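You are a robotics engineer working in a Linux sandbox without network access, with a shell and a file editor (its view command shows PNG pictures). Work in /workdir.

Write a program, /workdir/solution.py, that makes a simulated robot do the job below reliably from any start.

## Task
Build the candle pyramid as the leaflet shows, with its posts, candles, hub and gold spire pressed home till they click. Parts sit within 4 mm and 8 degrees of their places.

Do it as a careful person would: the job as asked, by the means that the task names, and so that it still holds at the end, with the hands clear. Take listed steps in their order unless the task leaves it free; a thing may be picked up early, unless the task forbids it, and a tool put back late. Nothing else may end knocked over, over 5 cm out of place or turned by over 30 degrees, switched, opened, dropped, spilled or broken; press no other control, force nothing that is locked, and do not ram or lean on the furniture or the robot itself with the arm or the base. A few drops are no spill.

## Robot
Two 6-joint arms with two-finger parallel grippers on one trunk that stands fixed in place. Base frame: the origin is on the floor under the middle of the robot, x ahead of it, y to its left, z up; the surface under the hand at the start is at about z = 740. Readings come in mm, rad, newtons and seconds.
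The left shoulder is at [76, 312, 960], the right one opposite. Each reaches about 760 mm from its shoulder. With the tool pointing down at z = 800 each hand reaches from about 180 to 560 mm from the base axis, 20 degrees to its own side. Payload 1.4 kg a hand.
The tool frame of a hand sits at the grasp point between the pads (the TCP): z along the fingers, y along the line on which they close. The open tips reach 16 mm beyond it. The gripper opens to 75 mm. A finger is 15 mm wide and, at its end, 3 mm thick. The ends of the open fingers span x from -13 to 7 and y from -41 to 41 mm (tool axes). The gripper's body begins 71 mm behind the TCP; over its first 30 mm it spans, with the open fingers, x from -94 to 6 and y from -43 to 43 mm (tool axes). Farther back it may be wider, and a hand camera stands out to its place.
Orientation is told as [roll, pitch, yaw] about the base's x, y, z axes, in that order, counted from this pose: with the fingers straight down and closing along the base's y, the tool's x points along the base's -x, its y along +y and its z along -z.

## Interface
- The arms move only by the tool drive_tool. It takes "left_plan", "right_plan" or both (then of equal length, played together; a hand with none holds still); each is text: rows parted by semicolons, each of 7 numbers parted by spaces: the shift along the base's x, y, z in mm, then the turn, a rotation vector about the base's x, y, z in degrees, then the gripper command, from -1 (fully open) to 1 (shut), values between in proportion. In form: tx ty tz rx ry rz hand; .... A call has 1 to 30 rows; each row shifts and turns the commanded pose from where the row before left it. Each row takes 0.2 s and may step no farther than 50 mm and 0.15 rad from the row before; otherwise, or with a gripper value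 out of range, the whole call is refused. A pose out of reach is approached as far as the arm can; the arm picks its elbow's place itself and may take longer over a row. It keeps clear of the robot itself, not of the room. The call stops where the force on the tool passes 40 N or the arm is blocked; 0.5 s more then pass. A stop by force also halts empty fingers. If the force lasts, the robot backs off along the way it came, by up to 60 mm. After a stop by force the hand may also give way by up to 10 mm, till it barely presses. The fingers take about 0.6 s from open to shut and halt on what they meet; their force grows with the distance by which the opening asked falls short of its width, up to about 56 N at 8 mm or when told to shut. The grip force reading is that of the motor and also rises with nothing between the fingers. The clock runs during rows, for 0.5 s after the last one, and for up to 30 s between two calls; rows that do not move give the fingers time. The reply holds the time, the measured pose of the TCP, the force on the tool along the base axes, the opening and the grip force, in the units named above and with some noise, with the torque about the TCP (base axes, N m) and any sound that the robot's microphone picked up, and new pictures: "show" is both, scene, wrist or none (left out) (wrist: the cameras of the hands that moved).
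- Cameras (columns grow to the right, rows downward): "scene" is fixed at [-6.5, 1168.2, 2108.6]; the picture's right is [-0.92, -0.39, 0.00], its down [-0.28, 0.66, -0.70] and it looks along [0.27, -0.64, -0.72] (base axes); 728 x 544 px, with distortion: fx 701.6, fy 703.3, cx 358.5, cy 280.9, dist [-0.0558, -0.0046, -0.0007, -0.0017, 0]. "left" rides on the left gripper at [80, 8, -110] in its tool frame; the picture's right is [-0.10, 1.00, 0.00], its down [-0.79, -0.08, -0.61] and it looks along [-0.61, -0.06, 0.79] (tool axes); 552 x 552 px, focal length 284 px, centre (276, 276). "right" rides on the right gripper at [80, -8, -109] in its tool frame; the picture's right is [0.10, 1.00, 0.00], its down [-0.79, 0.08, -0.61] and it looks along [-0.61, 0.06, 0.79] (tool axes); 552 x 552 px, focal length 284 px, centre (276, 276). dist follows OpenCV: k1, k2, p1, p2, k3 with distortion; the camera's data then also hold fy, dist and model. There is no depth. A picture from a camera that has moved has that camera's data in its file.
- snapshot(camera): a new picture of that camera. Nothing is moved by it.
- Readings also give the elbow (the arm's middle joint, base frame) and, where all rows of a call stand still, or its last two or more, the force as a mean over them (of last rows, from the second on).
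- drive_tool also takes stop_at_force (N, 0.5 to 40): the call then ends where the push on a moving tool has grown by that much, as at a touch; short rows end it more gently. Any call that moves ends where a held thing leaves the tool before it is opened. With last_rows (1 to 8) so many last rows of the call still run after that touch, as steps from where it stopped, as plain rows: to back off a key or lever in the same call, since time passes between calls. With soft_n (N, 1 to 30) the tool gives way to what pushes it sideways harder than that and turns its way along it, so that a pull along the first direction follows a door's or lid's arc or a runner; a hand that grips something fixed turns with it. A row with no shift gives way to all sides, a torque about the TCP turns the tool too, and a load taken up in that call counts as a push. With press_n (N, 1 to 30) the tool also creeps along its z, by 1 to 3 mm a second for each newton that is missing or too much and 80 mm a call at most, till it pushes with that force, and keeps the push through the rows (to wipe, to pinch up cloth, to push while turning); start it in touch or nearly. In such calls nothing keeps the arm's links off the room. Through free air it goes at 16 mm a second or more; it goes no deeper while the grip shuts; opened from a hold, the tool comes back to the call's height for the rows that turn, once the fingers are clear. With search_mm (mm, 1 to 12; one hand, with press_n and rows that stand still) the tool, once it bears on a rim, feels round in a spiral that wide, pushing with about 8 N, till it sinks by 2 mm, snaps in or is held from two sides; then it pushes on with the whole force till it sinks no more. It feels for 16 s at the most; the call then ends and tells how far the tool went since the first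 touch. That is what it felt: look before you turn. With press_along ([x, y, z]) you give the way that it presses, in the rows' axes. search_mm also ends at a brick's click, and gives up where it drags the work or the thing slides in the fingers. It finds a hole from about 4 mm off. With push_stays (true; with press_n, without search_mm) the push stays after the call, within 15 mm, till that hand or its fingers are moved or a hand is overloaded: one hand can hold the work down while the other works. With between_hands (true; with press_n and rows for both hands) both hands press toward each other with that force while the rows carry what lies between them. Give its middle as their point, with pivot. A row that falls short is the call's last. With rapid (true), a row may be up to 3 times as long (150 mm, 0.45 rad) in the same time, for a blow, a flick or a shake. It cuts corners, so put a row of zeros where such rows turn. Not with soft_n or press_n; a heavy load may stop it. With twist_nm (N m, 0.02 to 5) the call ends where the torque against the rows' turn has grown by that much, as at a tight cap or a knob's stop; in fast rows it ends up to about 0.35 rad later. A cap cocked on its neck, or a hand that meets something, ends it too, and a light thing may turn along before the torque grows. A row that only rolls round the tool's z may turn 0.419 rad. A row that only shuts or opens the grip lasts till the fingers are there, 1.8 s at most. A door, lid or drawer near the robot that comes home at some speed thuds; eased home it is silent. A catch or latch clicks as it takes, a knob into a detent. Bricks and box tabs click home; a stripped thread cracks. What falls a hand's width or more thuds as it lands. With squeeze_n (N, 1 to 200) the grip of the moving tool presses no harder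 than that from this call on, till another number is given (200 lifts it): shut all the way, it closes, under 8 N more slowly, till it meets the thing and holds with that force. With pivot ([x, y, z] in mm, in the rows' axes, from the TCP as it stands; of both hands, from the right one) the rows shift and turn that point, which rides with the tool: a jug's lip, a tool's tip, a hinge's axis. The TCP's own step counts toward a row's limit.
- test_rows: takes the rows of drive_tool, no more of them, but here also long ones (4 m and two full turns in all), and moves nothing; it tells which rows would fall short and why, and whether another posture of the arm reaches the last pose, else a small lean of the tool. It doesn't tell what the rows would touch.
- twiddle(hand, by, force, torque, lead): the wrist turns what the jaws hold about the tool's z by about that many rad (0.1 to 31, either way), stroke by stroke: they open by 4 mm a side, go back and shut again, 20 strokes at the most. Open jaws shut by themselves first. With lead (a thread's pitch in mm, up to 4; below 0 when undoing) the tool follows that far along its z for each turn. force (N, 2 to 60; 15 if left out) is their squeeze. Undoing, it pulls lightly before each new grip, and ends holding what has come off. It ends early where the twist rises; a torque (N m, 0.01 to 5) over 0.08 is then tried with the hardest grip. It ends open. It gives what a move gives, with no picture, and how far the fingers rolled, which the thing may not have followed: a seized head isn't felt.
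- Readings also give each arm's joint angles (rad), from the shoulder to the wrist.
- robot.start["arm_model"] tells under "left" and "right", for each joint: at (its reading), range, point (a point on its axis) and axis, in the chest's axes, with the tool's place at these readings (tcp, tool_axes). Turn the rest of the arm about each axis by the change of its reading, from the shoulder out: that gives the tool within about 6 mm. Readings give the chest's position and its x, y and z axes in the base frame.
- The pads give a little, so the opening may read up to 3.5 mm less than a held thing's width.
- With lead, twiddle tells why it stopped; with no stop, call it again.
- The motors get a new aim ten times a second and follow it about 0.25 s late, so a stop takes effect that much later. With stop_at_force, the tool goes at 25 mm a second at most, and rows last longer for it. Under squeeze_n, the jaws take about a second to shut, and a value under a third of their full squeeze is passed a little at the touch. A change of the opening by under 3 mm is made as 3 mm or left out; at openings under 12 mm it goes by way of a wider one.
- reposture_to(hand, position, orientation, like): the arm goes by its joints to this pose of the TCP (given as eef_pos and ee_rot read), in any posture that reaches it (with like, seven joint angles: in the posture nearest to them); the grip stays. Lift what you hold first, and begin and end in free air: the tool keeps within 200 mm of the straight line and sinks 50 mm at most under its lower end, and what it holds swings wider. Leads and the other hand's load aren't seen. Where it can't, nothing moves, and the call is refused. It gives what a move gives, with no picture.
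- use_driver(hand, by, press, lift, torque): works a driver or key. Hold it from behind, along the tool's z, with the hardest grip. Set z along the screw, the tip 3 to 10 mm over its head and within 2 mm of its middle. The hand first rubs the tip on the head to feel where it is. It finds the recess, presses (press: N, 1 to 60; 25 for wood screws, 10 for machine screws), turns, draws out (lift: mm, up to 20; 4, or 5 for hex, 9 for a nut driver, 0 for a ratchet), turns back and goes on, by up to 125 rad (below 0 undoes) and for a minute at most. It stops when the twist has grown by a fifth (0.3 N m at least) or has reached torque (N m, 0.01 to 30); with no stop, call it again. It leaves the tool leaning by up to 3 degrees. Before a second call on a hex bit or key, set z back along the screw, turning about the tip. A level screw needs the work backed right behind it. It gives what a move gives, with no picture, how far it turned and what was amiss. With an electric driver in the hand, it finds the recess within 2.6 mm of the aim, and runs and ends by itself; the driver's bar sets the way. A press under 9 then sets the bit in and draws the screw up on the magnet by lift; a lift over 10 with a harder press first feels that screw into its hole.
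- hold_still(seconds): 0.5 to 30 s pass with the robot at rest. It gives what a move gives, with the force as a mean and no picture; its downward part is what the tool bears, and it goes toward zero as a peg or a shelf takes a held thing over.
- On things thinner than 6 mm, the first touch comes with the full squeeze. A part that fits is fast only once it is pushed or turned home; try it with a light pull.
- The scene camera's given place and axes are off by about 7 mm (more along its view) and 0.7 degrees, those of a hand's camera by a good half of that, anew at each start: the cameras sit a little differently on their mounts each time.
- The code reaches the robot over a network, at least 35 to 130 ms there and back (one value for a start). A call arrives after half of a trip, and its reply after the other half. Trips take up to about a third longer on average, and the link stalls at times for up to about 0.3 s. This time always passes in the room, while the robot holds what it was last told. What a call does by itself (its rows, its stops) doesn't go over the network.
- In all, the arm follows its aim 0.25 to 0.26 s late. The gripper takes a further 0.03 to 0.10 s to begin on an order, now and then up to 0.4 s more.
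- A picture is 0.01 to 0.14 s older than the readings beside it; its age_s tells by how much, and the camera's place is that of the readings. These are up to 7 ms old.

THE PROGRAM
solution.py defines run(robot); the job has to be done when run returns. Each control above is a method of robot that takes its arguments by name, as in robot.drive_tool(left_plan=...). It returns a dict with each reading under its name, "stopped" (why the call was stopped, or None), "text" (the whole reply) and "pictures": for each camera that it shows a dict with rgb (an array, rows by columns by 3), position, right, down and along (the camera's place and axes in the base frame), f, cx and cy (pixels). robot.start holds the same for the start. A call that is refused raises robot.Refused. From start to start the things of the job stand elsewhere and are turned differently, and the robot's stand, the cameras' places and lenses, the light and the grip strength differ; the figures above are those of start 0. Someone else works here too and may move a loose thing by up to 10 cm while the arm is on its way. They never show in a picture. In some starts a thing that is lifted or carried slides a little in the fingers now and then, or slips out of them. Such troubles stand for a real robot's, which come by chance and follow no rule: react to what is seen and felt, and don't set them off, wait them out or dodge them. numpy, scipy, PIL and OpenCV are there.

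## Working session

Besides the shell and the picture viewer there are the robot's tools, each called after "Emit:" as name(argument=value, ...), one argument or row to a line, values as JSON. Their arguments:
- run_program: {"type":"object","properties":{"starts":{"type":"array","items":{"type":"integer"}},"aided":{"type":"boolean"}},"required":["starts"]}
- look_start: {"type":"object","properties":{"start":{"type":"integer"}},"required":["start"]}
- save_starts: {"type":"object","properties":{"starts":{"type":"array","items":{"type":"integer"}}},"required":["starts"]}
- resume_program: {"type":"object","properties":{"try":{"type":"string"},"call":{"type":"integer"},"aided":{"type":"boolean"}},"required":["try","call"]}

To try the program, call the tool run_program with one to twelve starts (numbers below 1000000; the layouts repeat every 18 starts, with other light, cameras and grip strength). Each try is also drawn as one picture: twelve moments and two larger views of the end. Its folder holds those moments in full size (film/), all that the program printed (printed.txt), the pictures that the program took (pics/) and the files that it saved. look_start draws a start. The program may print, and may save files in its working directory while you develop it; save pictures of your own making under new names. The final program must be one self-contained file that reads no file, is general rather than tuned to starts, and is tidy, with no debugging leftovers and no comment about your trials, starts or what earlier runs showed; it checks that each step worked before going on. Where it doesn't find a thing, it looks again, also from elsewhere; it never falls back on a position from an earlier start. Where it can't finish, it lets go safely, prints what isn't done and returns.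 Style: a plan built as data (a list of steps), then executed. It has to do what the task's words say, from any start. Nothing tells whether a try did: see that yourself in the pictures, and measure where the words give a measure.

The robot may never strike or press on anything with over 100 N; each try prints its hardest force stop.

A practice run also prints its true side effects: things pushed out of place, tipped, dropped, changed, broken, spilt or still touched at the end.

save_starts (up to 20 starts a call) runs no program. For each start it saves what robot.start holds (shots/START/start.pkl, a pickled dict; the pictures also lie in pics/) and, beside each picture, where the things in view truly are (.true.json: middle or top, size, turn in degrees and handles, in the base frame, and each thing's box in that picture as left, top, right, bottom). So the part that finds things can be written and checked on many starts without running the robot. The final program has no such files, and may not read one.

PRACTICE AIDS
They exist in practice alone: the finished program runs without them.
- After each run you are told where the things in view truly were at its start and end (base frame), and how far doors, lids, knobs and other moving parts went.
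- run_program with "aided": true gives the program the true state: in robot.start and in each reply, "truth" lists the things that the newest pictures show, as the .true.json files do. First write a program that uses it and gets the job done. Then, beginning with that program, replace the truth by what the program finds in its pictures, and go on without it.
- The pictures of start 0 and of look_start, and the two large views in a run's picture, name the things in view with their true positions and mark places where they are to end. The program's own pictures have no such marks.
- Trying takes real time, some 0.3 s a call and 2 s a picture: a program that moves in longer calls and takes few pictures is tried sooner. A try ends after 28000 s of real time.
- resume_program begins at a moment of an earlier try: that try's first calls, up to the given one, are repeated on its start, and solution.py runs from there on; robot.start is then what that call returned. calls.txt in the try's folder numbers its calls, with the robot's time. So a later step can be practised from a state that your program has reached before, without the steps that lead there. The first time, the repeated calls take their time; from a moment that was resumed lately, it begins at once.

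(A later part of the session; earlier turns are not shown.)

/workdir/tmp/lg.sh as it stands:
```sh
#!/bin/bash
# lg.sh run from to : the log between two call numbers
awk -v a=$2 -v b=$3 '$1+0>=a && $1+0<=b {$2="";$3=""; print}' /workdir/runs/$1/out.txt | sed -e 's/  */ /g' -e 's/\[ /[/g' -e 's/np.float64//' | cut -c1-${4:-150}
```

```bash
cd /workdir; cat src/75_seat.py; cat src/80_build.py
```

```text
# ---------------------------------------------------------------- setting a held part in its seat

SPOTS = np.mgrid[-6:6.1:0.3, -5.1:5.2:0.3].reshape(2, -1).T     # outward from the arm's foot, and sideways
PRESS = (7, 12, 16, 20, 25, 30)                                 # newtons
SLIDE = 2.5                                                     # how far a part may slide in the fingers on its way
TOUCHES = 20


class Seating:
    """The held part, and the seat on the host that it is to go into."""

    def __init__(self, builder, arm, host, seat):
        self.moves, self.builder, self.arm, self.host, self.seat = builder.moves, builder, arm, host, seat
        self.part, self.kind = arm.load, arm.load.kind
        # From a rim: how far over it the part waits, how far under it a touch is aimed, and from where on it is in.
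        self.hover, self.dip, self.past = (2.5, 4.0, 1.6) if self.kind.gentle else (1.8, 5.5, 2.7)
        T = host.pose() @ seat
        x, y = unit(T[:2, 0] if self.kind.lean else T[:2, 3] - arm.foot)
        self.outward = np.array([[x, -y], [y, x]])

    def goal(self, height, aside=(0, 0)):
        """The tool's pose that holds the part over its seat."""
        T = shifted(self.host.pose() @ self.seat, np.r_[self.outward @ aside, height])
        return self.tipped(T, self.kind.lean)

    def tipped(self, T, angle):
        """The tool's pose when the part has the pose T and is then tipped about its foot."""
        return T @ pose(self.kind.foot, turn((0, angle, 0))) @ pose(-self.kind.foot) @ inverse(self.part.local)

    def offset(self):
        """Where the part's foot is from its seat: outward, sideways and up."""
        way = carry(self.part.pose(), self.kind.foot) - carry(self.host.pose() @ self.seat, self.kind.foot)
        return np.r_[way[:2] @ self.outward, way[2]]

    def foot(self):
        return carry(self.part.local, self.kind.foot)

    def look(self, slide=0.0):
        self.builder.look_at_load(self.arm, slide, self.host)

    def caught(self, starts):
        """For each place of touching down, the chance of dropping into a seat that lies at each spot.

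        An arm that is held up on its way down slides outward, so a touch on a firm host sweeps a short line.
        """
        way, (middle, half) = SPOTS - np.reshape(starts, (-1, 1, 2)), (0.3, 1.0) if self.kind.gentle else (1.2, 1.9)
        return 0.8 * np.exp(-((way[..., 0] - middle) / half) ** 4 - (way[..., 1] / self.kind.play) ** 2)

    def insert(self):
        kind, planned = self.kind, self.goal(0)
        self.moves.travel(self.arm, self.goal(kind.rims[0] + 24))
        if kind.gentle and self.builder.base in self.host.chain():
            self.builder.stand_by((self.host.pose() @ self.seat)[:3, 3] + UP * kind.rims[0])
        self.look(SLIDE)
        if np.linalg.norm(gap_between(planned, self.goal(0))[:2]) > 25:
            raise Trouble(f"the {self.host.kind.name} has been moved")
        if kind.gentle:
            self.moves.swoop(self.arm, self.goal(kind.rims[0] + 16), 8)
        for rim, floor, stroke in zip(kind.rims, (*np.add(kind.rims[1:], 2), kind.floor), (11, 6)):
            self.enter(rim, floor, stroke)

    def enter(self, rim, floor, stroke):
        """Touches down where the seat is likeliest, given the pictures and the misses, till the part is past the rim."""
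        sight, depth = unit(self.arm.camera.pose()[:2, 2]) @ self.outward, 0.75 if self.builder.watcher else 1.1
        belief = (1 + ((SPOTS @ sight / depth) ** 2 + (SPOTS @ (-sight[1], sight[0]) / 0.6) ** 2) / 4) ** -3
        for _ in range(TOUCHES):
            chances = self.caught(SPOTS) @ belief
            for patience in (0.7, 0.55, 0.3, 0):
                self.moves.swoop(self.arm, self.goal(rim + self.hover, SPOTS[chances.argmax()]), stroke)
                self.look()
                sweep = self.caught(self.offset()[:2])[0]
                if sweep @ belief > patience * chances.max() or self.offset()[2] < rim - 3:
                    break
            if self.offset()[2] > rim + self.hover + 8:
                raise Trouble(f"the {self.kind.name} is caught above its seat")
            self.lower(rim - self.dip)
            if self.offset()[2] > rim - 3.5 and not self.kind.gentle:
                self.moves.coax(self.arm, self.foot(), 5)
            self.builder.shake(self.host)
            if self.offset()[2] < rim - self.past:
                if self.kind.lean:
                    self.moves.line(self.arm, self.tipped(shifted(self.part.pose(), -UP * 3), -self.kind.lean), stride=3, free=False)
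                self.sink(floor)
                if self.offset()[2] < rim - 4.5 or self.sticks(rim):
                    return
            belief *= 1 - sweep
        raise Trouble(f"the {self.kind.name} does not go into its seat")

    def sticks(self, rim):
        """Whether a part that is held up shows to be in so far that a lift would tug at its host."""
        if self.kind.lean or not self.kind.gentle:
            return False
        self.look()
        return self.offset()[2] < rim - 3

    def lower(self, height, back=0.0):
        way = self.offset()[2] - height
        if way > 0:
            goal = shifted(self.arm.pose(), -np.r_[self.outward[:, 0] * back, way])
            self.moves.line(self.arm, goal, stride=2 + way / 12, free=False)

    def sink(self, floor):
        """Lowers the part till it is down or is held up; by short stages, if it must not be dragged aside."""
        first, stalls, gentle = self.offset(), 0, self.kind.gentle
        for _ in range(8):
            out, _, height = self.offset()
            if height < floor + 2.5 or stalls > gentle or gentle and out > max(first[0], 0) + 2:
                return
            self.lower(max(floor, height - (5.5 if gentle else 99)), np.clip(out - first[0], -1, 1))
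            stalls = stalls + 1 if self.offset()[2] > height - 1.2 else 0

    def bottom_out(self):
        """Works the part down to the bottom. One that has to click is pressed harder till it does."""
        kind, world, height = self.kind, self.builder.world, np.inf
        while not world.clicked() and kind.floor + 2.5 + 2 * kind.click < self.offset()[2] < height - 0.3:
            height = self.offset()[2]
            if kind.gentle:
                self.moves.push(self.arm, 3, self.foot())
            else:
                self.moves.coax(self.arm, self.foot(), min(height + 3, 9))
        if not kind.click and not kind.gentle:
            self.moves.push(self.arm, 3, self.foot())
        for force in PRESS if kind.click else ():
            *aside, height = self.offset()
            if world.clicked() or world.popped or height > 4 + force / 3 or np.linalg.norm(aside) > 7 + force / 2:
                return
            self.moves.push(self.arm, force, self.foot())


# ---------------------------------------------------------------- building

PICK_MARGINS = (7.0, 5.5, 4.0)              # of each open finger from the part, as its neighbours allow
PLACE_MARGIN, STRADDLE_MARGIN = 3.0, 4.0
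RELEASE = 2 * PLACE_MARGIN + 1.5            # by how much the fingers open to let go
ROOMY = 352.0                               # from this x on, the robot's own front does not hinder a grip on a vane

# Views of the table: the point looked at, the distance, the elevation and the turn from the arm's own direction.
SURVEY = [((470, -330), 400, 50, 0), ((500, -120), 430, 44, -12), ((460, -30), 370, 58, 14),
          ((470, 330), 400, 50, 0), ((350, 210), 330, 66, 8), ((500, 120), 430, 44, 12), ((460, 30), 370, 58, -14)]
SEARCH = [((x, side * y), 340, elevation, side * aside) for elevation, aside in ((62, 15), (50, -22))
          for x in (350, 470, 590) for y in (60, 240, 430) for side in (1, -1)]


def viewpoint(arm, target, distance, elevation, side=0.0):
    """The tool pose from which the camera sees a point, well below the fingertips; a flatter one if that is out of reach."""
    azimuth = bearing(target[:2] - arm.foot) + side * DEG
    eye = target - distance * turn(UP * azimuth) @ turn((0, elevation * DEG, 0))[:, 0]
    tool = tool_at(eye, (elevation - 72) * DEG, azimuth) @ pose(-arm.camera.local[:3, 3])
    if elevation > 35 and arm.slack(arm.angles_for(tool)) < 0.02:
        return viewpoint(arm, target, distance, elevation - 4, side)
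    return tool


def cheapest(plans):
    return min(plans, key=lambda plan: plan[0])


class Builder:
    def __init__(self, robot):
        self.world = World(robot.start)
        self.sight, self.moves = Sight(robot, self.world), Moves(robot, self.world)
        self.arms = list(self.world.arms.values())
        self.base, self.rotor = self.world.all(BASE)[0], self.world.all(TURNTABLE)[0]
        self.rack, self.shoved = self.world.all(VANE_RACK)[0], 0.0
        self.active, self.watcher = self.arms[0], None      # the arm that works, and one that is out to watch it
        self.step = self.kept = None                        # the step under way, and a part held through its last trouble

    def begin(self, step):
        self.step, self.kept = step, None
        for arm in self.arms:
            arm.failed = []

    # ------------------------------------------------------------ finding

    def home(self, arm):
        return tool_at((285, np.sign(arm.foot[1]) * 330, 1000), -15 * DEG)

    def nearer(self, point):
        return min(self.arms, key=lambda arm: np.linalg.norm(arm.foot - point[:2]))

    def use(self, arm):
        """Parks the other arm, if that one is still out."""
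        other = self.world.arms[OTHER_HAND[arm.name]]
        if other in (self.active, self.watcher):
            self.moves.travel(other, self.home(other))
        self.active, self.watcher = arm, None

    def stand_by(self, target):
        """Brings the idle hand to where its camera sees a point from the side."""
        arm = self.world.arms[OTHER_HAND[self.active.name]]
        for distance in (290, 330, 370, 410):
            tool = viewpoint(arm, target, distance, 20)
            if arm.slack(arm.angles_for(tool)) > 0.05:
                with suppress(Trouble):
                    self.watcher = arm
                    return self.moves.travel(arm, tool)

    def look(self, arm, part, *needed):
        if self.watcher:
            self.sight.watch(self.watcher, part)
        self.sight.look(arm, part, *needed)

    def missing(self):
        return [body for body in self.world.kit if body.parent is None and not body.found]

    def look_over(self, target, distance, elevation, side):
        """Looks at a point with the nearer hand, or with one that holds a part, and seeks there what is missing."""
        arm = next((arm for arm in self.arms if arm.load), self.nearer(target))
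        self.use(arm)
        self.moves.travel(arm, viewpoint(arm, np.r_[target, TABLE][:3], distance, elevation, side))
        view = self.sight.look(arm)
        for body in self.missing():
            self.seek(view, body)

    def seek(self, view, body):
        """A part that has slipped or been knocked may also be caught over its seat, or lie on its side."""
        step, kind, sight = self.step, body.kind, self.sight
        rack, seat = body.stock
        if rack and sight.confirm(view, body, rack, [rack.pose() @ seat]):
            return
        if step.kind is kind and step.host:
            host = self.world.all(step.host)[0]
            spins = np.arange(-60, 60, 15) * DEG if kind is CROWN else [0]
            guesses = [step.seat] + [step.seat @ at(0, 0, rim, spin) for rim in kind.rims for spin in spins]
            if sight.confirm(view, body, host, [host.pose() @ T for T in guesses]):
                return
        rests = (standing(kind) if kind.stands else []) + (fallen(kind) if kind.rolls and step.action == "fit" else [])
        if rests:
            sight.locate(view, body, rests)

    def calibrate(self, step):
        """Learns how the cameras sit, and brings both hands to their waiting places."""
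        for arm in self.arms:
            self.sight.calibrate(arm)
            self.moves.glide(arm, [arm.angles_for(self.home(arm))])

    def survey(self, step):
        """Looks over the table with both hands."""
        for view in SURVEY:
            self.look_over(*view)
        self.search()

    def search(self):
        """Looks for what is missing from more and more places, beginning where it was last."""
        for body in self.missing():
            last = body.pose()[:2, 3]
            for view in sorted(SEARCH, key=lambda view: np.linalg.norm(view[0] - last) - 6 * view[2]):
                if not body.found:
                    with suppress(Trouble):
                        self.look_over(*view)
            if not body.found:
                raise Trouble(f"the {body.kind.name} is not to be seen")

    # ------------------------------------------------------------ choosing

    def obstacles(self, part):
        return Obstacles(placed(body for body in self.world.parts if body is not part))

    def carry_plan(self, part, start, goal, bound=np.inf):
        """The cheapest (cost, arm, grip) that takes a part from one pose to another."""
        obstacles, kind, best = self.obstacles(part), part.kind, (np.inf, None, None)
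        for arm in self.arms:
            pick, place = Access(arm, kind, start, obstacles, PICK_MARGINS[-1]), Access(arm, kind, goal, obstacles, PLACE_MARGIN)
            cost, grip = best_grip(pick, place, kind.period, min(bound, best[0]))
            best = cheapest([best, (cost, arm, grip)])
        return best

    def place_plan(self, arm, goal):
        """The cost of holding the part, as it lies in the fingers, at the goal, and its best turn there."""
        part, kind = arm.load, arm.load.kind
        spins = np.arange(0, 2 * np.pi - 0.01, kind.period or 5 * DEG)
        choices = np.array([[at(0, 0, 0, spin) @ inverse(part.local) for spin in spins]]), np.zeros(1)
        cost, grip = Access(arm, kind, goal, self.obstacles(part), PLACE_MARGIN, choices).best()
        return cost, grip @ part.local

    def parts_plan(self, parts, goal, bound=np.inf):
        """The cheapest (cost, arm, grip, part) that brings one of the parts to a pose."""
        best = (np.inf, None, None, None)
        for part in parts:
            best = cheapest([best, (*self.carry_plan(part, part.pose(), goal, min(bound, best[0])), part)])
        return best

    def best_rotor_turn(self, parts, host, seat):
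        """The turn of the rotor after which a seat on it is easiest to fill: in line with the arm and the axis.

        A vane's slot lies a little ahead of that line, which leaves reach for turning on to the next one.
        """
        local, axis, best = self.rotor.local, self.rotor.pose()[:2, 3], (AWKWARD + 3, 0.0)
        if parts[0].kind is VANE:
            return wrap(bearing(axis - self.nearer(self.rack.pose()[:2, 3]).foot) + 15 * DEG - heading(host.pose() @ seat))
        for angle in sorted(np.arange(-180, 180, 12) * DEG, key=abs):
            effort = (angle != 0) * 0.5 + abs(angle) / 3
< truncated lines 295-350 >
...ip, goal)
        moves.settle(arm, shifted(goal, UP * 14), (2.8, 2.8, 8))
        moves.line(arm, goal)
        if moves.settle(arm, goal, 2.0) > 2:
            raise Trouble(f"the fingers do not get round the {kind.name}", part)

    def take(self, arm, part, grip):
        """Closes the fingers on a part."""
        obstacles, tool = self.obstacles(part), part.pose() @ grip

        def room(margin):
            fingers, _ = gripper_points(part.kind.width + 2 * margin)
            return min(margin, obstacles.clearance(carry(tool, fingers)) + 2)

        self.reach(arm, part, grip, part.kind.width + 2 * max(PICK_MARGINS, key=room))
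        self.moves.grip(arm, 0.0)
        if not -7 < arm.gap - part.kind.width < 6:
            raise Trouble(f"the fingers missed the {part.kind.name}", part)

    def hold(self, arm, part, grip):
        self.take(arm, part, grip)
        self.world.hand_over(part, arm, np.array([0.4, 1.0, 0.4, 0.015, 0.015, 0.015]))
        arm.load = part

    def pick(self, arm, part, grip):
        self.hold(arm, part, grip)
        self.moves.rise(arm, part.kind.rims[0] + 22)
        self.look_at_load(arm, SLIDE)

    def look_at_load(self, arm, slide, *needed):
        if arm.gap < arm.load.kind.width - 7:
            raise Trouble(f"the {arm.load.kind.name} has slipped out")
        self.world.loosen(arm.load, spread(0.15, 0.4, 0.15 + slide), arm.load.local)
        self.look(arm, arm.load, *needed)

    def let_go(self, arm, parent):
        """The held part stays where it is, on this parent."""
        part = arm.load
        self.moves.relax(arm)
        self.world.hand_over(part, parent, spread(0.8, 1.0))
        arm.load = None
        self.moves.grip(arm, arm.gap + RELEASE)
        self.moves.rise(arm, hover_height(part.kind, part.pose(), arm.pose()))
        self.look(arm, part)

    def set_down(self, arm, T):
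        """Sets the held part on the table."""
        part = arm.load
        T = T @ self.place_plan(arm, T)[1]
        self.moves.travel(arm, shifted(T, UP * 24) @ inverse(part.local))
        with suppress(Trouble):
            self.look_at_load(arm, SLIDE)
        self.moves.swoop(arm, shifted(T, UP * 2) @ inverse(part.local), 10)
        self.moves.line(arm, shifted(arm.pose(), UP * (T[2, 3] - part.pose()[2, 3] - 2)), stride=2, free=False)
        self.let_go(arm, None)
        if not lies(T):
            self.world.put(part, None, at(*part.pose()[:2, 3], TABLE, heading(part.pose())), spread(2, 0.05, 0.05, 2))

    def relay(self, parts, goal):
        """Takes one of the parts to a place on the table from which a hand can bring it to the goal."""
        best = (2 * AWKWARD, None)
        for rank, stop in enumerate(T for T in self.stops(parts[0]) if parts[0].kind.stands or lies(T)):
            if best[0] < 3 + rank / 10:
                break
            onward = self.carry_plan(parts[0], stop, goal, min(AWKWARD, best[0] - 0.5))[0]
            if onward < np.inf:
                cost, *plan = self.parts_plan(parts, stop, best[0] - onward)
                best = cheapest([best, (cost + onward, *plan, stop)])
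        if best[1]:
            _, arm, grip, part, stop = best
            self.pick(arm, part, grip)
            self.set_down(arm, stop)

    def shove(self, way):
        """Slides the vane rack along its own x, with both open fingers against one of its long sides."""
        moves, rack, side = self.moves, self.rack, np.sign(way)
        arm = self.nearer(rack.pose()[:2, 3])
        touch = tool_at((RACK_SIDES[0] - 21 if way > 0 else RACK_SIDES[1] + 7, 0, 21), 0)
        self.use(arm)
        arm.opening = OPENING
        moves.travel(arm, rack.pose() @ at(-7 * side, 0, 60) @ touch)
        self.sight.look(arm, rack)
        moves.line(arm, rack.pose() @ at(-7 * side, 0, 60) @ touch, rack.pose() @ at(-7 * side, 0, 0) @ touch)
        before, lead = rack.pose(), 0.0
        for _ in range(2):
            moves.line(arm, before @ at(way + lead, 0, 0) @ touch, stride=5, free=False)
            made, _, lifted = (inverse(before) @ arm.pose() @ inverse(touch))[:3, 3]
            made -= 0.9 * lifted * (way > 0)    # the fingers' slanting edges ride up
            lead = np.clip(way - made, -30, 30)
        rack.local, self.shoved = before @ at(made, 0, 0), self.shoved + made
        self.world.loosen(rack, spread(3, 0, 0, 2))
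        moves.line(arm, *(rack.pose() @ at(-9 * side, 0, height) @ touch for height in (3, 60)))
        self.sight.look(arm, rack)

    def misfit(self, part, host, seat):
        """By how much a part is aside from its seat, above it, and tilted."""
        gap = gap_between(alike(part.kind, host.pose() @ seat, part.pose()), part.pose())
        return np.linalg.norm(gap[:2]), gap[2], np.linalg.norm(gap[3:5])

    def turn_rotor(self, yaw, tolerance):
        """Turns the turntable, with all that it carries, to this angle on the base."""
        for _ in range(8):
            wanted = wrap(yaw - heading(self.rotor.local))
            if abs(wanted) < tolerance:
                return
            strokes = int(abs(wanted) / (95 * DEG)) + 1
            plans = (self.stroke_plan(wanted / count) for count in (strokes, strokes + 1, 2 * strokes + 2))
            plan = next((plan for plan in plans if plan[0] < AWKWARD), None)
            if plan is None:
                raise Trouble("no hand can turn the turntable")
            self.stroke(*plan[1:])
        raise Trouble("the turntable does not turn as it should")

    def stroke_plan(self, angle):
        """The cheapest (cost, arm, grip, handle, way to hold it, angle) that turns the rotor by this angle."""
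        vanes, hubs = ([body for body in self.world.all(kind) if body.seat] for kind in (VANE, HUB))
        handles = [(vane, way) for vane in vanes for way in STRADDLES] or [(body, body.kind) for body in hubs or [self.rotor]]
        local, plans = self.rotor.local, []
        for handle, way in handles:
            ends = []
            for self.rotor.local in (local @ at(0, 0, 0, angle), local):
                obstacles = self.obstacles(handle)
                ends.append([Access(arm, way, handle.pose(), obstacles, PLACE_MARGIN + 1) for arm in self.arms])
            for arm, end, start in zip(self.arms, *ends):
                cost, grip = best_grip(start, end, 2 * np.pi)
                plans.append((cost + 1.5 * (arm is not self.active), arm, grip, handle, way, angle))
        return cheapest(plans)

    def stroke(self, arm, grip, handle, way, angle):
        """Takes the rotor round by a handle. A vane is only straddled, so that nothing tugs at the shaft."""
        moves, rotor = self.moves, self.rotor
        touch, lag = np.sign(angle) * np.array(STRADDLES.get(way, (0, 0))) * DEG
        if way in STRADDLES:
            self.reach(arm, handle, grip, way.width + 2 * STRADDLE_MARGIN)
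        else:
            self.take(arm, handle, grip)
        axis, tool = pose(rotor.pose()[:3, 3]), arm.pose()
        steps = np.linspace(0, angle + lag, int(abs(angle + lag) / (6 * DEG)) + 2)[1:]
        moves.line(arm, *(axis @ at(0, 0, 0, a) @ inverse(axis) @ tool for a in (*steps, angle + lag - touch)), free=False)
        rotor.local = rotor.local @ at(0, 0, 0, gap_between(tool, arm.pose())[5] - lag + touch)
        self.shake(rotor)
        if way not in STRADDLES:
            moves.relax(arm)
            moves.grip(arm, arm.gap + RELEASE)
        moves.rise(arm, hover_height(handle.kind, handle.pose(), arm.pose()))
        self.sight.look(arm, handle)

    def spare(self, kind):
        """The parts of a kind that are still to be fitted; one that has fallen or is on the pyramid goes first."""
        parts = [body for body in self.world.all(kind) if not body.seat]
        return [body for body in parts if self.base in body.chain() or lies(body.pose())] or parts

    def fetch(self, step, host):
        """Picks up a part in such a way that it can be brought to the step's seat."""
        parts = self.spare(step.kind)
        if self.rotor in host.chain() and step.seat[:2, 3].any() and not lies(parts[0].pose()):
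            self.aim(step)
        cost = self.parts_plan(parts, host.pose() @ step.seat)[0]
        if cost > 2.5 and parts[0].parent is self.rack and (way := self.best_shove(parts)) > 8:
            self.shove(way)
        elif cost > AWKWARD:
            self.relay(parts, host.pose() @ step.seat)
        cost, arm, grip, part = self.parts_plan(parts, host.pose() @ step.seat)
        if cost == np.inf:
            raise Trouble(f"no hand can bring the {step.kind.name} to its seat")
        self.pick(arm, part, grip)

    def bring(self, step, host):
        """Sets the held part, or else one that is fetched, in the step's seat. Returns that part."""
        if not self.active.load:
            self.fetch(step, host)
        arm, part = self.active, self.active.load
        cost, spin = self.place_plan(arm, host.pose() @ step.seat)
        if cost == np.inf:
            self.put_aside(arm)
            raise Trouble(f"the {part.kind.name} lay badly in the fingers")
        seating = Seating(self, arm, host, step.seat @ spin)
        seating.insert()
        seating.bottom_out()
        self.let_go(arm, host)
        return part

    def press_down(self, part, host, seat):
        """Takes hold of a part that is in its seat but not at the bottom of it, and works it down."""
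        cost, arm, grip = self.carry_plan(part, part.pose(), part.pose())
        if cost == np.inf:
            raise Trouble(f"no hand can get at the {part.kind.name}")
        self.hold(arm, part, grip)
        Seating(self, arm, host, alike(part.kind, seat, inverse(host.pose()) @ part.pose())).bottom_out()
        self.let_go(arm, host)

    def press_on(self, part, spot):
        """Presses on a spot of a part with the shut fingers, harder and harder till something snaps."""
        world, moves, obstacles = self.world, self.moves, self.obstacles(part)
        cost, grip, arm = cheapest((*Access(arm, SPOT, part.pose() @ spot, obstacles, 0).best(), arm) for arm in self.arms)
        if cost == np.inf:
            return
        self.use(arm)
        arm.opening, popped = 0.0, world.popped
        moves.travel(arm, part.pose() @ spot @ at(0, 0, 20) @ grip)
        self.sight.look(arm, part)
        moves.swoop(arm, part.pose() @ spot @ at(0, 0, 3) @ grip, 10)
        moves.line(arm, shifted(arm.pose(), -UP * 5), stride=2, free=False)
        for force in PRESS[:-1]:
            if world.popped == popped:
                moves.push(arm, force, LOWEST_CORNER)
        moves.relax(arm)
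        moves.rise(arm, 15)

    def is_home(self, part, host, seat):
        aside, height, tilt = self.misfit(part, host, seat)
        return self.world.clicked() if part.kind.click else np.hypot(aside, height) < 3.2 and tilt < 15 * DEG

    def put_aside(self, arm):
        """Sets the held part back in its rack, or else on a free spot of the table."""
        rack, seat = arm.load.stock
        cost, spin = self.place_plan(arm, rack.pose() @ seat) if rack else (np.inf, None)
        if cost < AWKWARD:
            Seating(self, arm, rack, seat @ spin).insert()
            self.let_go(arm, rack)
            return
        stop = next((T for T in self.stops(arm.load) if self.place_plan(arm, T)[0] < 4), None)
        if stop is None:
            raise Trouble(f"there is no place to put the {arm.load.kind.name} down")
        self.set_down(arm, stop)

    # ------------------------------------------------------------ the steps

    def aim(self, step):
        """Turns the rotor so that the step's seat is easy to fill."""
        angle = self.best_rotor_turn(self.spare(step.kind), self.world.all(step.host)[0], step.seat)
        self.turn_rotor(heading(self.rotor.local) + angle, 11 * DEG)

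    def fit(self, step):
        """Fetches a part and sets it in its seat. One that is in there already is not lifted, only pressed down."""
        world, kind = self.world, step.kind
        host, part = world.all(step.host)[0], self.spare(kind)[0]
        aside, height, tilt = self.misfit(part, host, step.seat)
        if self.active.load or aside > 6 or not -6 < height < kind.rims[-1] - 3 or tilt > 20 * DEG:
            part = self.bring(step, host)
        elif not self.is_home(part, host, step.seat):
            self.press_down(part, host, step.seat)
        if not self.is_home(part, host, step.seat):
            raise Trouble(f"the {kind.name} is not home", part)
        part.seat, seat = step, host.pose() @ step.seat
        spin = wrap(heading(inverse(seat) @ part.pose()), kind.period or 1e-6)
        world.put(part, host, seat @ at(0, 0, 0, spin), spread(0.15, 0.1, 0.3, 2) if kind.click else spread(0.4, 0.7, 0.4, 2))

    def replace(self, step):
        """Draws the vane rack back to where it stood."""
        if self.shoved > 15:
            self.shove(-self.shoved)

    def align(self, step):
        self.turn_rotor(heading(step.seat), 3.5 * DEG)

    def finish(self, step):
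        """Leaves the hands empty and clear of the work."""
        self.moves.retreat(self.active, 30)
        self.use(self.active)
        if self.active.load:
            self.put_aside(self.active)
        self.moves.travel(self.active, self.home(self.active))

    def secure(self):
        """If a post has been levered out of its fit, presses on the crown plate over one post after the other."""
        crown = self.world.all(CROWN)[0]
        for spot in OVER_POSTS:
            if self.world.popped and crown.seat and not self.active.load:
                self.press_on(crown, spot)

    def recover(self, suspect):
        """Gets the hand clear, takes another look at the suspect, and finds what has been lost.

        A part that is still in the hand after two troubles is put aside, to be gripped anew.
        """
        arm = self.active
        arm.failed.append(arm.bound_for)
        self.moves.relax(arm)
        if arm.load and arm.gap < arm.load.kind.width - 7:
            suspect, arm.load = arm.load, None
            self.world.lose(suspect)
        if not arm.load and arm.opening == 0:
            self.moves.grip(arm, max(arm.gap + 8, 30))
        self.moves.retreat(arm, 50)
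        if suspect and suspect is not arm.load:
            place = suspect.pose()[:3, 3].clip((300, -480, TABLE), (620, 420, TABLE + 120))
            self.shake(suspect)
            if suspect.parent is None and suspect.kind.rolls:
                self.world.lose(suspect)
            self.look_over(place, 340, 55, 0)
            for body in suspect.chain()[::-1]:
                share, count = merit(self.sight.quality, [body])
                if not body.seat and share < SURE and (body is suspect or count >= 40):
                    self.world.lose(body)
                    break
        self.search()
        self.kept = None if arm.load is self.kept else arm.load
        if arm.load and not self.kept:
            self.put_aside(arm)
```

```bash
cd /workdir; tmp/lg.sh 034_start420 348 385 170; echo; tmp/lg.sh 034_start421 345 372 170; echo;  tmp/lg.sh 034_start423 355 380 170
```

```text
348 look right crown 0.82/162 base 0.84/33
349 line <562.7 -274.1 772.7 p21 h9> err [-0.71 -1.3 0.79] F [0.2 -0.4 1.4]
350 look right crown 0.83/165 base 0.81/22
351 line <562.6 -274.4 758.6 p21 h9> err [0.42 0.53 0.56] F [-0.3 0.4 1.2]
352 grip 0.00 gap 37.5 F [0.99 -0.05 0.53]
353 line <563.2 -274.1 808.0 p22 h9> err [-0.86 -0.17 -2.91] F [0.5 0.2 -0.1]
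354 look right crown 0.80/163 base 0.82/40 hand [29. -0.16 9.28]
354 set_down right <290.0 140.0 740.0 p0 h49>
355 travel right <305.2 157.8 783.5 p22 h49> [-0.22 1.49 1.58] q3 1.19
356 look right crown 0.59/159 hand [31.79 -0.11 11.98]
358 line <307.4 158.3 760.6 p21 h48> err [0.09 1.13 2.06] F [-0.1 -0.3 -0.4]
358 let_go right None
359 relax F [-0.2 -2.8 -0.3]
360 grip 43.50 gap 43.1 F [0.33 0.18 -0.24]
361 line <308.8 159.5 808.4 p21 h48> err [-0.16 -0.43 -1.21] F [0.5 -0.5 -0.8]
362 look right crown 0.72/161
362 pick right crown plate <18.6 0.0 18.2 p37 h0>
362 reach right crown plate <18.6 0.0 18.2 p37 h0> 48.50
363 travel right <303.4 151.7 803.2 p37 h48> [-0.24 -1.21 -1.17] q3 1.64
364 look right crown 0.79/169
365 line <303.6 151.9 772.2 p37 h48> err [-0.38 -0.17 2.2 ] F [0.5 0.2 0.8]
366 look right crown 0.77/164
367 line <303.5 151.8 758.2 p37 h48> err [-1.18 -0.52 0.11] F [1. 0.2 -0.1]
368 grip 0.00 gap 39.1 F [0.1 -0.18 1.88]
369 !! stopped in row 6 (right hand): the held thing left the tool; the commanded pose is now the measured one
369 TROUBLE the right arm stopped short
369 recover None
370 relax F [0. 0.1 -1.6]
371 grip 30 gap 30.1 F [0.66 0.71 -0.39]
372 line <303.8 153.2 858.8 p37 h48> err [-0.08 0.18 -0.19] F [0. -0.6 -0.4]
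373 travel right <285.0 -330.0 1000.0 p14 h0> [-3.04 0.09 0.56] q3 1.95
374 travel left <218.6 184.8 991.2 p17 h-33> [3.01 1.33 0.2 ] q3 2.09
375 look left base 0.84/84
375 confirm crown plate base 17 False
375 confirm crown plate None 4 True <296.6 145.0 740.0 p0 h48> ((0.7983919511359391), 123)
375 search
375 fit fit the crown plate
375 misfit 262.80 aside -145.55 high 0.2 deg, clicks 6 popped 0
375 pick left crown plate <-8.3 -14.3 17.5 p44 h-120>
375 reach left crown plate <-8.3 -14.3 17.5 p44 h-120> 48.50
376 travel left <301.7 129.2 802.5 p43 h-71> [3.7 0.68 0.08] q3 2.65
377 look left crown 0.78/149 base 0.76/111
378 line <301.6 129.1 771.5 p43 h-71> err [1.97 0.41 0.57] F [0.9 0.8 1.5]
379 look left crown 0.78/162 base 0.73/99
381 line <301.5 129.0 757.5 p43 h-71> err [0.7 0.63 -0.38] F [0.6 0.2 0.6]
382 grip 0.00 gap 39.4 F [-0.16 0.09 0.87]
383 line <301.9 128.5 806.4 p44 h-71> err [0.45 -1.9 0.05] F [-0.1 0.5 -0.8]
384 look left crown 0.73/134 base 0.66/39 hand [24.17 0.23 0.7 ]
384 seating
385 travel left <486.0 -54.2 953.9 p44 h-3> [0.04 -1.66 1.47] q3 1.07
385 stand_by

345 line <538.6 -269.3 772.7 p22 h15> err [-0.79 -0.45 0.5 ] F [0.4 -0.2 0.5]
346 look right crown 0.81/157 base 0.80/57
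347 line <538.5 -269.6 758.7 p22 h15> err [-0.1 0.82 0.16] F [-0.3 -0.1 1.2]
348 grip 0.00 gap 37.8 F [0.03 0.5 3.27]
349 line <538.5 -269.0 807.6 p22 h15> err [0.38 0.15 -2.48] F [-0.5 -0.3 -1. ]
350 look right crown 0.78/166 base 0.79/65 hand [28.77 -0.23 9.27]
350 set_down right <290.0 140.0 740.0 p0 h55>
351 travel right <303.1 159.1 783.5 p22 h55> [1.99 -1.63 2.46] q3 1.30
352 look right crown 0.75/169 hand [28.76 -0.2 9.37]
354 line <304.1 160.5 757.5 p22 h54> err [-0.1 -0.22 3.78] F [0. -1.3 3. ]
354 let_go right None
355 relax F [-0.3 -0.6 -0.6]
356 grip 45.20 gap 44.7 F [-0.01 0.08 -0.37]
357 line <304.6 160.2 807.0 p22 h54> err [1.41 2.36 -2.13] F [2.5 2.4 -0.7]
358 look right crown 0.72/160
358 pick right crown plate <18.6 0.0 18.2 p37 h0>
358 reach right crown plate <18.6 0.0 18.2 p37 h0> 48.50
359 travel right <302.6 155.7 803.2 p37 h54> [-0.41 -1.1 -1.18] q3 1.69
360 look right crown 0.75/162
361 line <302.9 156.1 772.2 p37 h54> err [0.6 1.37 1.05] F [0. -0.1 0.9]
362 look right crown 0.76/168
363 line <303.0 156.1 758.2 p37 h54> err [-0.12 -0.19 0.19] F [-0.4 0.4 1.4]
364 grip 0.00 gap 39.1 F [0.13 -0.57 2.27]
365 !! stopped in row 6 (right hand): the held thing left the tool; the commanded pose is now the measured one
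365 TROUBLE the right arm stopped short
365 recover None
366 relax F [-0.2 -0.3 -0.1]
367 grip 30 gap 30.0 F [-0.1 -0.53 0.06]
368 line <304.5 158.6 861.7 p37 h55> err [-0.13 -0.54 0.26] F [-0.5 -0.2 -1.1]
369 travel right <285.0 -330.0 1000.0 p14 h0> [-0.55 1.22 0.98] q3 1.97
370 travel left <224.1 183.5 991.2 p17 h-33> [3.3 3.4 1.31] q3 2.06
371 look left base 0.87/87
371 confirm crown plate base 17 False
371 confirm crown plate None 4 True <302.6 158.7 740.0 p0 h57> ((0.7974812224754314), 130)
371 search
371 fit fit the crown plate
371 misfit 254.11 aside -145.60 high 0.2 deg, clicks 6 popped 0
371 pick right crown plate <36.6 0.0 18.2 p37 h0>
371 reach right crown plate <36.6 0.0 18.2 p37 h0> 42.50
372 travel left <285.0 330.0 1000.0 p14 h0> [1.35 2.43 0.13] q3 1.92

355 look right crown 0.72/143 hand [40.79 0.44 -7.44]
355 seating
356 travel right <507.4 -28.1 954.7 p36 h1> [-1.92 1.48 -2.51] q3 1.13
356 stand_by
357 travel left <352.4 55.9 1003.6 p52 h-38> [0.71 0.13 -0.45] q3 2.13
358 WATCH right crown 0.60/100 base 0.84/63 OFF [-0.11 2.41 47.86] tilt 0.6 hand [41.01 0.5 -6.97]
359 look right crown 0.73/141 base 0.82/57 OFF [-0.27 3.06 48.16] tilt 0.4 hand [40.86 0.51 -7.19]
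360 enter 26.90 13.20 11
362 WATCH right crown 0.64/99 base 0.85/62 OFF [-1.35 0.39 28.76] tilt 0.4 hand [40.71 0.52 -7.39]
363 look right crown 0.75/143 base 0.81/92 OFF [-1.48 -0.64 28.54] tilt 0.2 hand [40.7 0.57 -6.76]
365 WATCH right crown 0.66/99 base 0.84/63 OFF [-0.57 -0.4 28.57] tilt 0.1 hand [40.73 0.61 -6.57]
366 look right crown 0.75/141 base 0.81/90 OFF [-0.74 -0.66 28.49] tilt 0.2 hand [40.7 0.55 -6.59]
367 line <507.3 -29.1 927.4 p36 h1> err [0.55 -0.59 0.07] F [-1.7 -0.3 0.2] OFF [-0.59 -1.45 22.96] tilt 0.2
367 sink 13.20
368 line <507.9 -29.7 922.0 p36 h1> err [-0.56 0.65 2.18] F [-0.9 -0.8 -0.4] OFF [-0.65 -0.57 19.57] tilt 0.3
369 line <507.4 -29.0 918.6 p36 h1> err [0.32 0.48 1.63] F [-0.5 -0.3 0.3] OFF [-0.02 -0.37 15.62] tilt 0.4
369 enter 11.20 3 6
371 WATCH right crown 0.66/99 base 0.84/62 OFF [1.03 0.59 15.28] tilt 0.5 hand [40.81 0.57 -6.29]
372 look right crown 0.73/132 base 0.80/95 OFF [0.71 0.32 15.12] tilt 0.5 hand [40.72 0.51 -6.43]
374 WATCH right crown 0.66/87 base 0.85/59 OFF [1.75 0.55 26.84] tilt 8.5 hand [38.05 0.58 -12.8 ]
375 look right crown 0.70/127 base 0.81/87 OFF [1.94 -0.39 26.5 ] tilt 8.3 hand [38.53 0.51 -12.02]
376 !! stopped in row 19 (right hand): the held thing left the tool; the commanded pose is now the measured one
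376 TROUBLE the right arm stopped short
376 recover None
377 relax F [-0.4 0.5 -0.2] OFF [1.79 -1.31 16.74] tilt 0.9
378 grip 30 gap 30.0 F [-0.34 -0.24 -0.24]
379 line <508.6 -28.7 971.5 p45 h1> err [-0.49 -0.45 -1.53] F [1.1 0. -1.1]
380 travel left <285.0 330.0 1000.0 p14 h0> [-1.54 1.92 2.3 ] q3 1.92
```

```bash
cd /workdir; cat src/20_shapes.py; diff <(sed -n '/class Seating/,/# ---.* building/p' runs/033_start400/solution.py 2>/dev/null) src/75_seat.py | head -60; ls runs/033_start400 | grep -v '^[vp][0-9]' | head
```

```text
# ---------------------------------------------------------------- the kit

BASE_TOP, WASHER_TOP, DISC_TOP, POST_TOP, SHAFT_TOP, HUB_TOP = 19.6, 22.8, 7.6, 125.8, 149.7, 23.6
HOLES, CUPS, PEGS = ring(66.2, 3), ring(88.0, 3, 60 * DEG), ring(31.0, 3, 60 * DEG)
SLOT, RACK_TOP, RACK_SIDES, RACK_SLOTS = 20.0, 23.6, (-18.1, 49.7), 46 * (np.arange(6) - 2.5)


def base_solid():
    solid = Solid().prism(WALNUT, ring(115, 6), 0, BASE_TOP)
    for hole, cup in zip(HOLES, CUPS):
        solid.hole(4.1, BASE_TOP, hole)
        solid.lathe(BRASS, [(BASE_TOP, 16.3), (21.2, 16.3), (21.2, 10.3), (32.5, 10.3)], cup)
    return solid.lathe(BRASS, [(BASE_TOP, 8), (WASHER_TOP, 8)]).lathe(STEEL, [(WASHER_TOP, 2.5), (62, 2.5), (64, 1)])


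def turntable_solid():
    solid = Solid().lathe(WHITE, [(0, 46), (DISC_TOP, 46)])
    for peg in PEGS:
        solid.lathe(MAPLE, [(DISC_TOP, 2.3), (13.7, 2.3), (14.7, 1.3)], peg)
    return solid.lathe(MAPLE, [(DISC_TOP, 8.9), (51.5, 8.9), (57.8, 6.1), (SHAFT_TOP, 6.1), (SHAFT_TOP, 3.9),
                               (161, 3.9), (162, 2.9)])


def crown_solid():
    solid = Solid()
    outline = [(0, 0), (11.7, -20.2), (69.7, -11.7), (78.2, -5.4), (78.2, 5.4), (69.7, 11.7), (11.7, 20.2)]
    for k, hole in enumerate(HOLES):
        solid.prism(WALNUT, outline, 0, 10, at(0, 0, 0, k * 120 * DEG)).hole(3.8, 10, hole)
    return solid.hole(7.4, 10)


def hub_solid():
    solid = Solid().lathe(RED, [(0, 28.6), (HUB_TOP, 28.6)]).lathe(MAPLE, [(HUB_TOP, 2.9), (31, 2.9), (32, 1.9)])
    for k in range(6):
        solid.slot(at(0, 0, HUB_TOP, k * 60 * DEG) @ at(SLOT, 0, 0))
    return solid


def vane_solid():
    blade = [(16, -6.1), (74.5, -21), (85.7, -12), (85.7, 12), (74.5, 21), (16, 6.1)]
    solid = Solid(angular=True).block(MAPLE, (-5, 16.4), (-4.9, 4.9), (0, 15.3)).block(MAPLE, (-5, 5), (-2.2, 2.2), (-16.5, 0))
    return solid.prism(MAPLE, blade, -1, 1, pose((0, 0, 9.8), turn((34 * DEG, 0, 0))))


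def vane_rack_solid():
    solid = Solid(angular=True).block(CHERRY, RACK_SIDES, (-137.7, 137.7), (0, RACK_TOP))
    for y in RACK_SLOTS:
        solid.slot(at(0, y, RACK_TOP))
    return solid


def finger_solid(side):
    """A finger, by its cross sections: place along the tool, far and near edge, inner and outer face."""
    sections = [(16, -3.7, 6.5, 0, 2.8), (4, -14.8, 6.5, 0, 4.9), (-12, -29.2, 7, 0.8, 7.5), (-32, -46.7, 7, 1.9, 16),
                (-48, -52, 6.5, 1.5, 20), (-60, -94, 7, 2, 24), (-68, -94, 7, 2, 24)]
    rims = [np.array([(far, inner, z), (near, inner, z), (near, outer, z),
                      (far, inner + max(2, (outer - inner) * (0.6 if z > -50 else 1)), z)]) * (1, side, 1)
            for z, far, near, inner, outer in sections]
    solid = Solid()
    for k, pair in enumerate(zip(rims, rims[1:])):
        solid.slab(GRIPPER, *pair) if k < 3 else solid.piece(GRIPPER, np.vstack(pair))
    return solid


FINGERS = [finger_solid(side).done(4) for side in (1, -1)]
PALM = Solid().block(GRIPPER, (-80, 7), (-43, 43), (-88, -62)).lathe(GRIPPER, [(-260, 36), (-88, 30)], (-44, 0)).done(9)
CAMERA = Solid().block(GRIPPER, (66, 108), (-24, 24), (-142, -98)).block(GRIPPER, (0, 70), (-14, 14), (-142, -112)).done(8)


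WOOD = 6e-6     # newtons per cubic mm


class Kind:
    """A kind of thing.

    period: the turn about its axis after which it looks the same (0: any turn)
    holds: where the fingertips may lie on it, as (forward, height); each one costs a step more than the last
    width: across the fingers; headings: from how many sides it can be gripped
    pitch: the least forward lean of the fingers at which a touch on its seat does not tip it in the grip
    rims: at which heights over its seat it may catch on its way down; play: how far aside it still goes in
    floor: how far over its seat the fingers aim to bring it, before it is let go or pressed
    lean: by how much it is tipped forward, so that one edge of its foot goes in first
    click: whether it is pressed home; gentle: whether a drag on its seat would lever the posts out
    """

    def __init__(self, name, solid, period=0.0, holds=(), width=0.0, headings=36, step=0.2, pitch=0.0, rims=(0.0,),
                 play=0.9, floor=-1.0, lean=0.0, click=False, gentle=False):
        self.name, self.solid, self.period = name, solid.done(), period * DEG
        self.holds, self.step, self.width, self.headings, self.pitch = holds, step, width, headings, pitch * DEG
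        self.rims, self.play, self.floor, self.lean = rims, play, floor, lean * DEG
        self.click, self.gentle = click, gentle
        self.foot, self.weight = UP * solid.skin[:, 2].min(), WOOD * solid.volume
        self.stands, self.rolls = self.foot[2] > -1, headings > 3 and 0 < width < 30


BASE = Kind("base", base_solid(), 120)
POST_RACK = Kind("post rack", Solid().block(CHERRY, (-51.9, 51.9), (-80, 80), (0, 17.9)), 360)
VANE_RACK = Kind("vane rack", vane_rack_solid(), 360)
TURNTABLE = Kind("turntable", turntable_solid(), 120, [(0, 85), (0, 100), (0, 120)], 12, rims=[42])
FIR = Kind("fir", Solid().lathe(MAPLE, [(0, 10.1), (9.8, 10.1)]).lathe(
    GREEN, [(9.8, 11.9), (22.8, 7.1), (22.8, 10.1), (35.8, 5), (35.8, 7.7), (54, 0.6)]), 0, [(1, 4), (2, 16.5)], 23, step=1.6, rims=[7])
TOADSTOOL = Kind("toadstool", Solid().lathe(MAPLE, [(0, 10.1), (9.6, 10.1)]).lathe(WHITE, [(9.6, 7), (27.6, 5.6)]).lathe(
    RED, [(27.6, 12.5), (32.6, 11.3), (37.7, 7.8), (41, 1)]), 0, [(0, 17)], 25, rims=[7])
POST = Kind("post", Solid().lathe(MAPLE, [
    (-9, 2.9), (-8, 3.9), (0, 3.9), (0, 9), (16.7, 9), (23.3, 6.2), (49, 7.6), (99, 6.1), (108.7, 7.4), (POST_TOP, 7.4),
    (POST_TOP, 3), (136, 3), (137, 2)]), 0, [(0, 55), (0, 72), (0, 102)], 15, rims=[9], click=True)
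CANDLE = Kind("candle", Solid().lathe(RED, [(0, 6.8), (63.7, 6.8), (70, 3)]).lathe(STEEL, [(70, 0.7), (78, 0.7)]), 0, [(0, 32), (0, 44)], 13.6,
              rims=[11], click=True)
CROWN = Kind("crown plate", crown_solid(), 120, [(24, 1.5), (42, 1.5)], 34.5, 3, pitch=33, rims=[26.9, 11.2],
             floor=3, gentle=True)
HUB = Kind("hub", hub_solid(), 60, [(0, 5)], 57, rims=[12], floor=1.5, click=True, gentle=True)
VANE = Kind("vane", vane_solid(), 360, [(8.5, 3.5)], 10, 1, rims=[15.5], play=0.55, lean=5, gentle=True)
SPIRE = Kind("spire", Solid().lathe(BRASS, [
    (0, 7.6), (10.4, 7.6), (15, 4.4), (22, 7.6), (27.7, 7.9), (32.2, 5.2), (34.6, 2.9), (48.7, 1)]), 0, [(0, 19)], 15.6,
    rims=[9.5], floor=1.5, click=True, gentle=True)

# Where the open fingers can straddle a seated vane to turn the rotor; the degrees till they touch it, and till it follows.
STRADDLES = {Kind("vane", vane_solid(), 360, [(6, 6)], 10, 1): (7, 15),
             Kind("vane", vane_solid(), 360, [(-68, -5)], 35, 1): (2.5, 6.5)}

# A spot that the shut fingers press on, and where such spots lie on the crown plate: next to the posts.
SPOT = Kind("spot", Solid().lathe(WALNUT, [(-1, 1), (0, 1)]), 0, [(0, 0)])
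OVER_POSTS = [at(*spot, 10) for spot in ring(56, 3)]

IN_SLOT = pose((0, 0, 1), turn((0, 2 * DEG, 0)))      # a vane stands a little proud of its slot, and droops
RACKS = {POST_RACK: [(POST, at(30, y, 17.9)) for y in (-55, 0, 55)] + [(CANDLE, at(-30, y, 6)) for y in (-55, 0, 55)],
         VANE_RACK: [(VANE, at(0, y, RACK_TOP) @ IN_SLOT) for y in RACK_SLOTS]}
LOOSE = [BASE, VANE_RACK, POST_RACK, CROWN, TURNTABLE, HUB, FIR, FIR, TOADSTOOL, SPIRE]
0a1,10
> 
> 
> # ---------------------------------------------------------------- setting a held part in its seat
> 
> SPOTS = np.mgrid[-6:6.1:0.3, -5.1:5.2:0.3].reshape(2, -1).T     # outward from the arm's foot, and sideways
> PRESS = (7, 12, 16, 20, 25, 30)                                 # newtons
> SLIDE = 2.5                                                     # how far a part may slide in the fingers on its way
> TOUCHES = 20
> 
> 
65a76,77
>             if self.offset()[2] > rim + self.hover + 8:
>                 raise Trouble(f"the {self.kind.name} is caught above its seat")
74c86
<                 if self.offset()[2] < rim - 4.5:
---
>                 if self.offset()[2] < rim - 4.5 or self.sticks(rim):
78a91,97
>     def sticks(self, rim):
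>         """Whether a part that is held up shows to be in so far that a lift would tug at its host."""
>         if self.kind.lean or not self.kind.gentle:
>             return False
>         self.look()
>         return self.offset()[2] < rim - 3
> 
111,113d129
< 
< 
< # ---------------------------------------------------------------- building
calls.txt
ck_234.2_470_-31_872_284_-333_1000.pkl
ck_4.9_284_330_998_284_-329_999.pkl
ck_44.9_398_85_973_288_-332_1001.pkl
ck_71.1_497_-52_973_286_-332_1001.pkl
ck_99.7_468_-32_859_286_-332_1000.pkl
film
film.png
out.txt
pics
```

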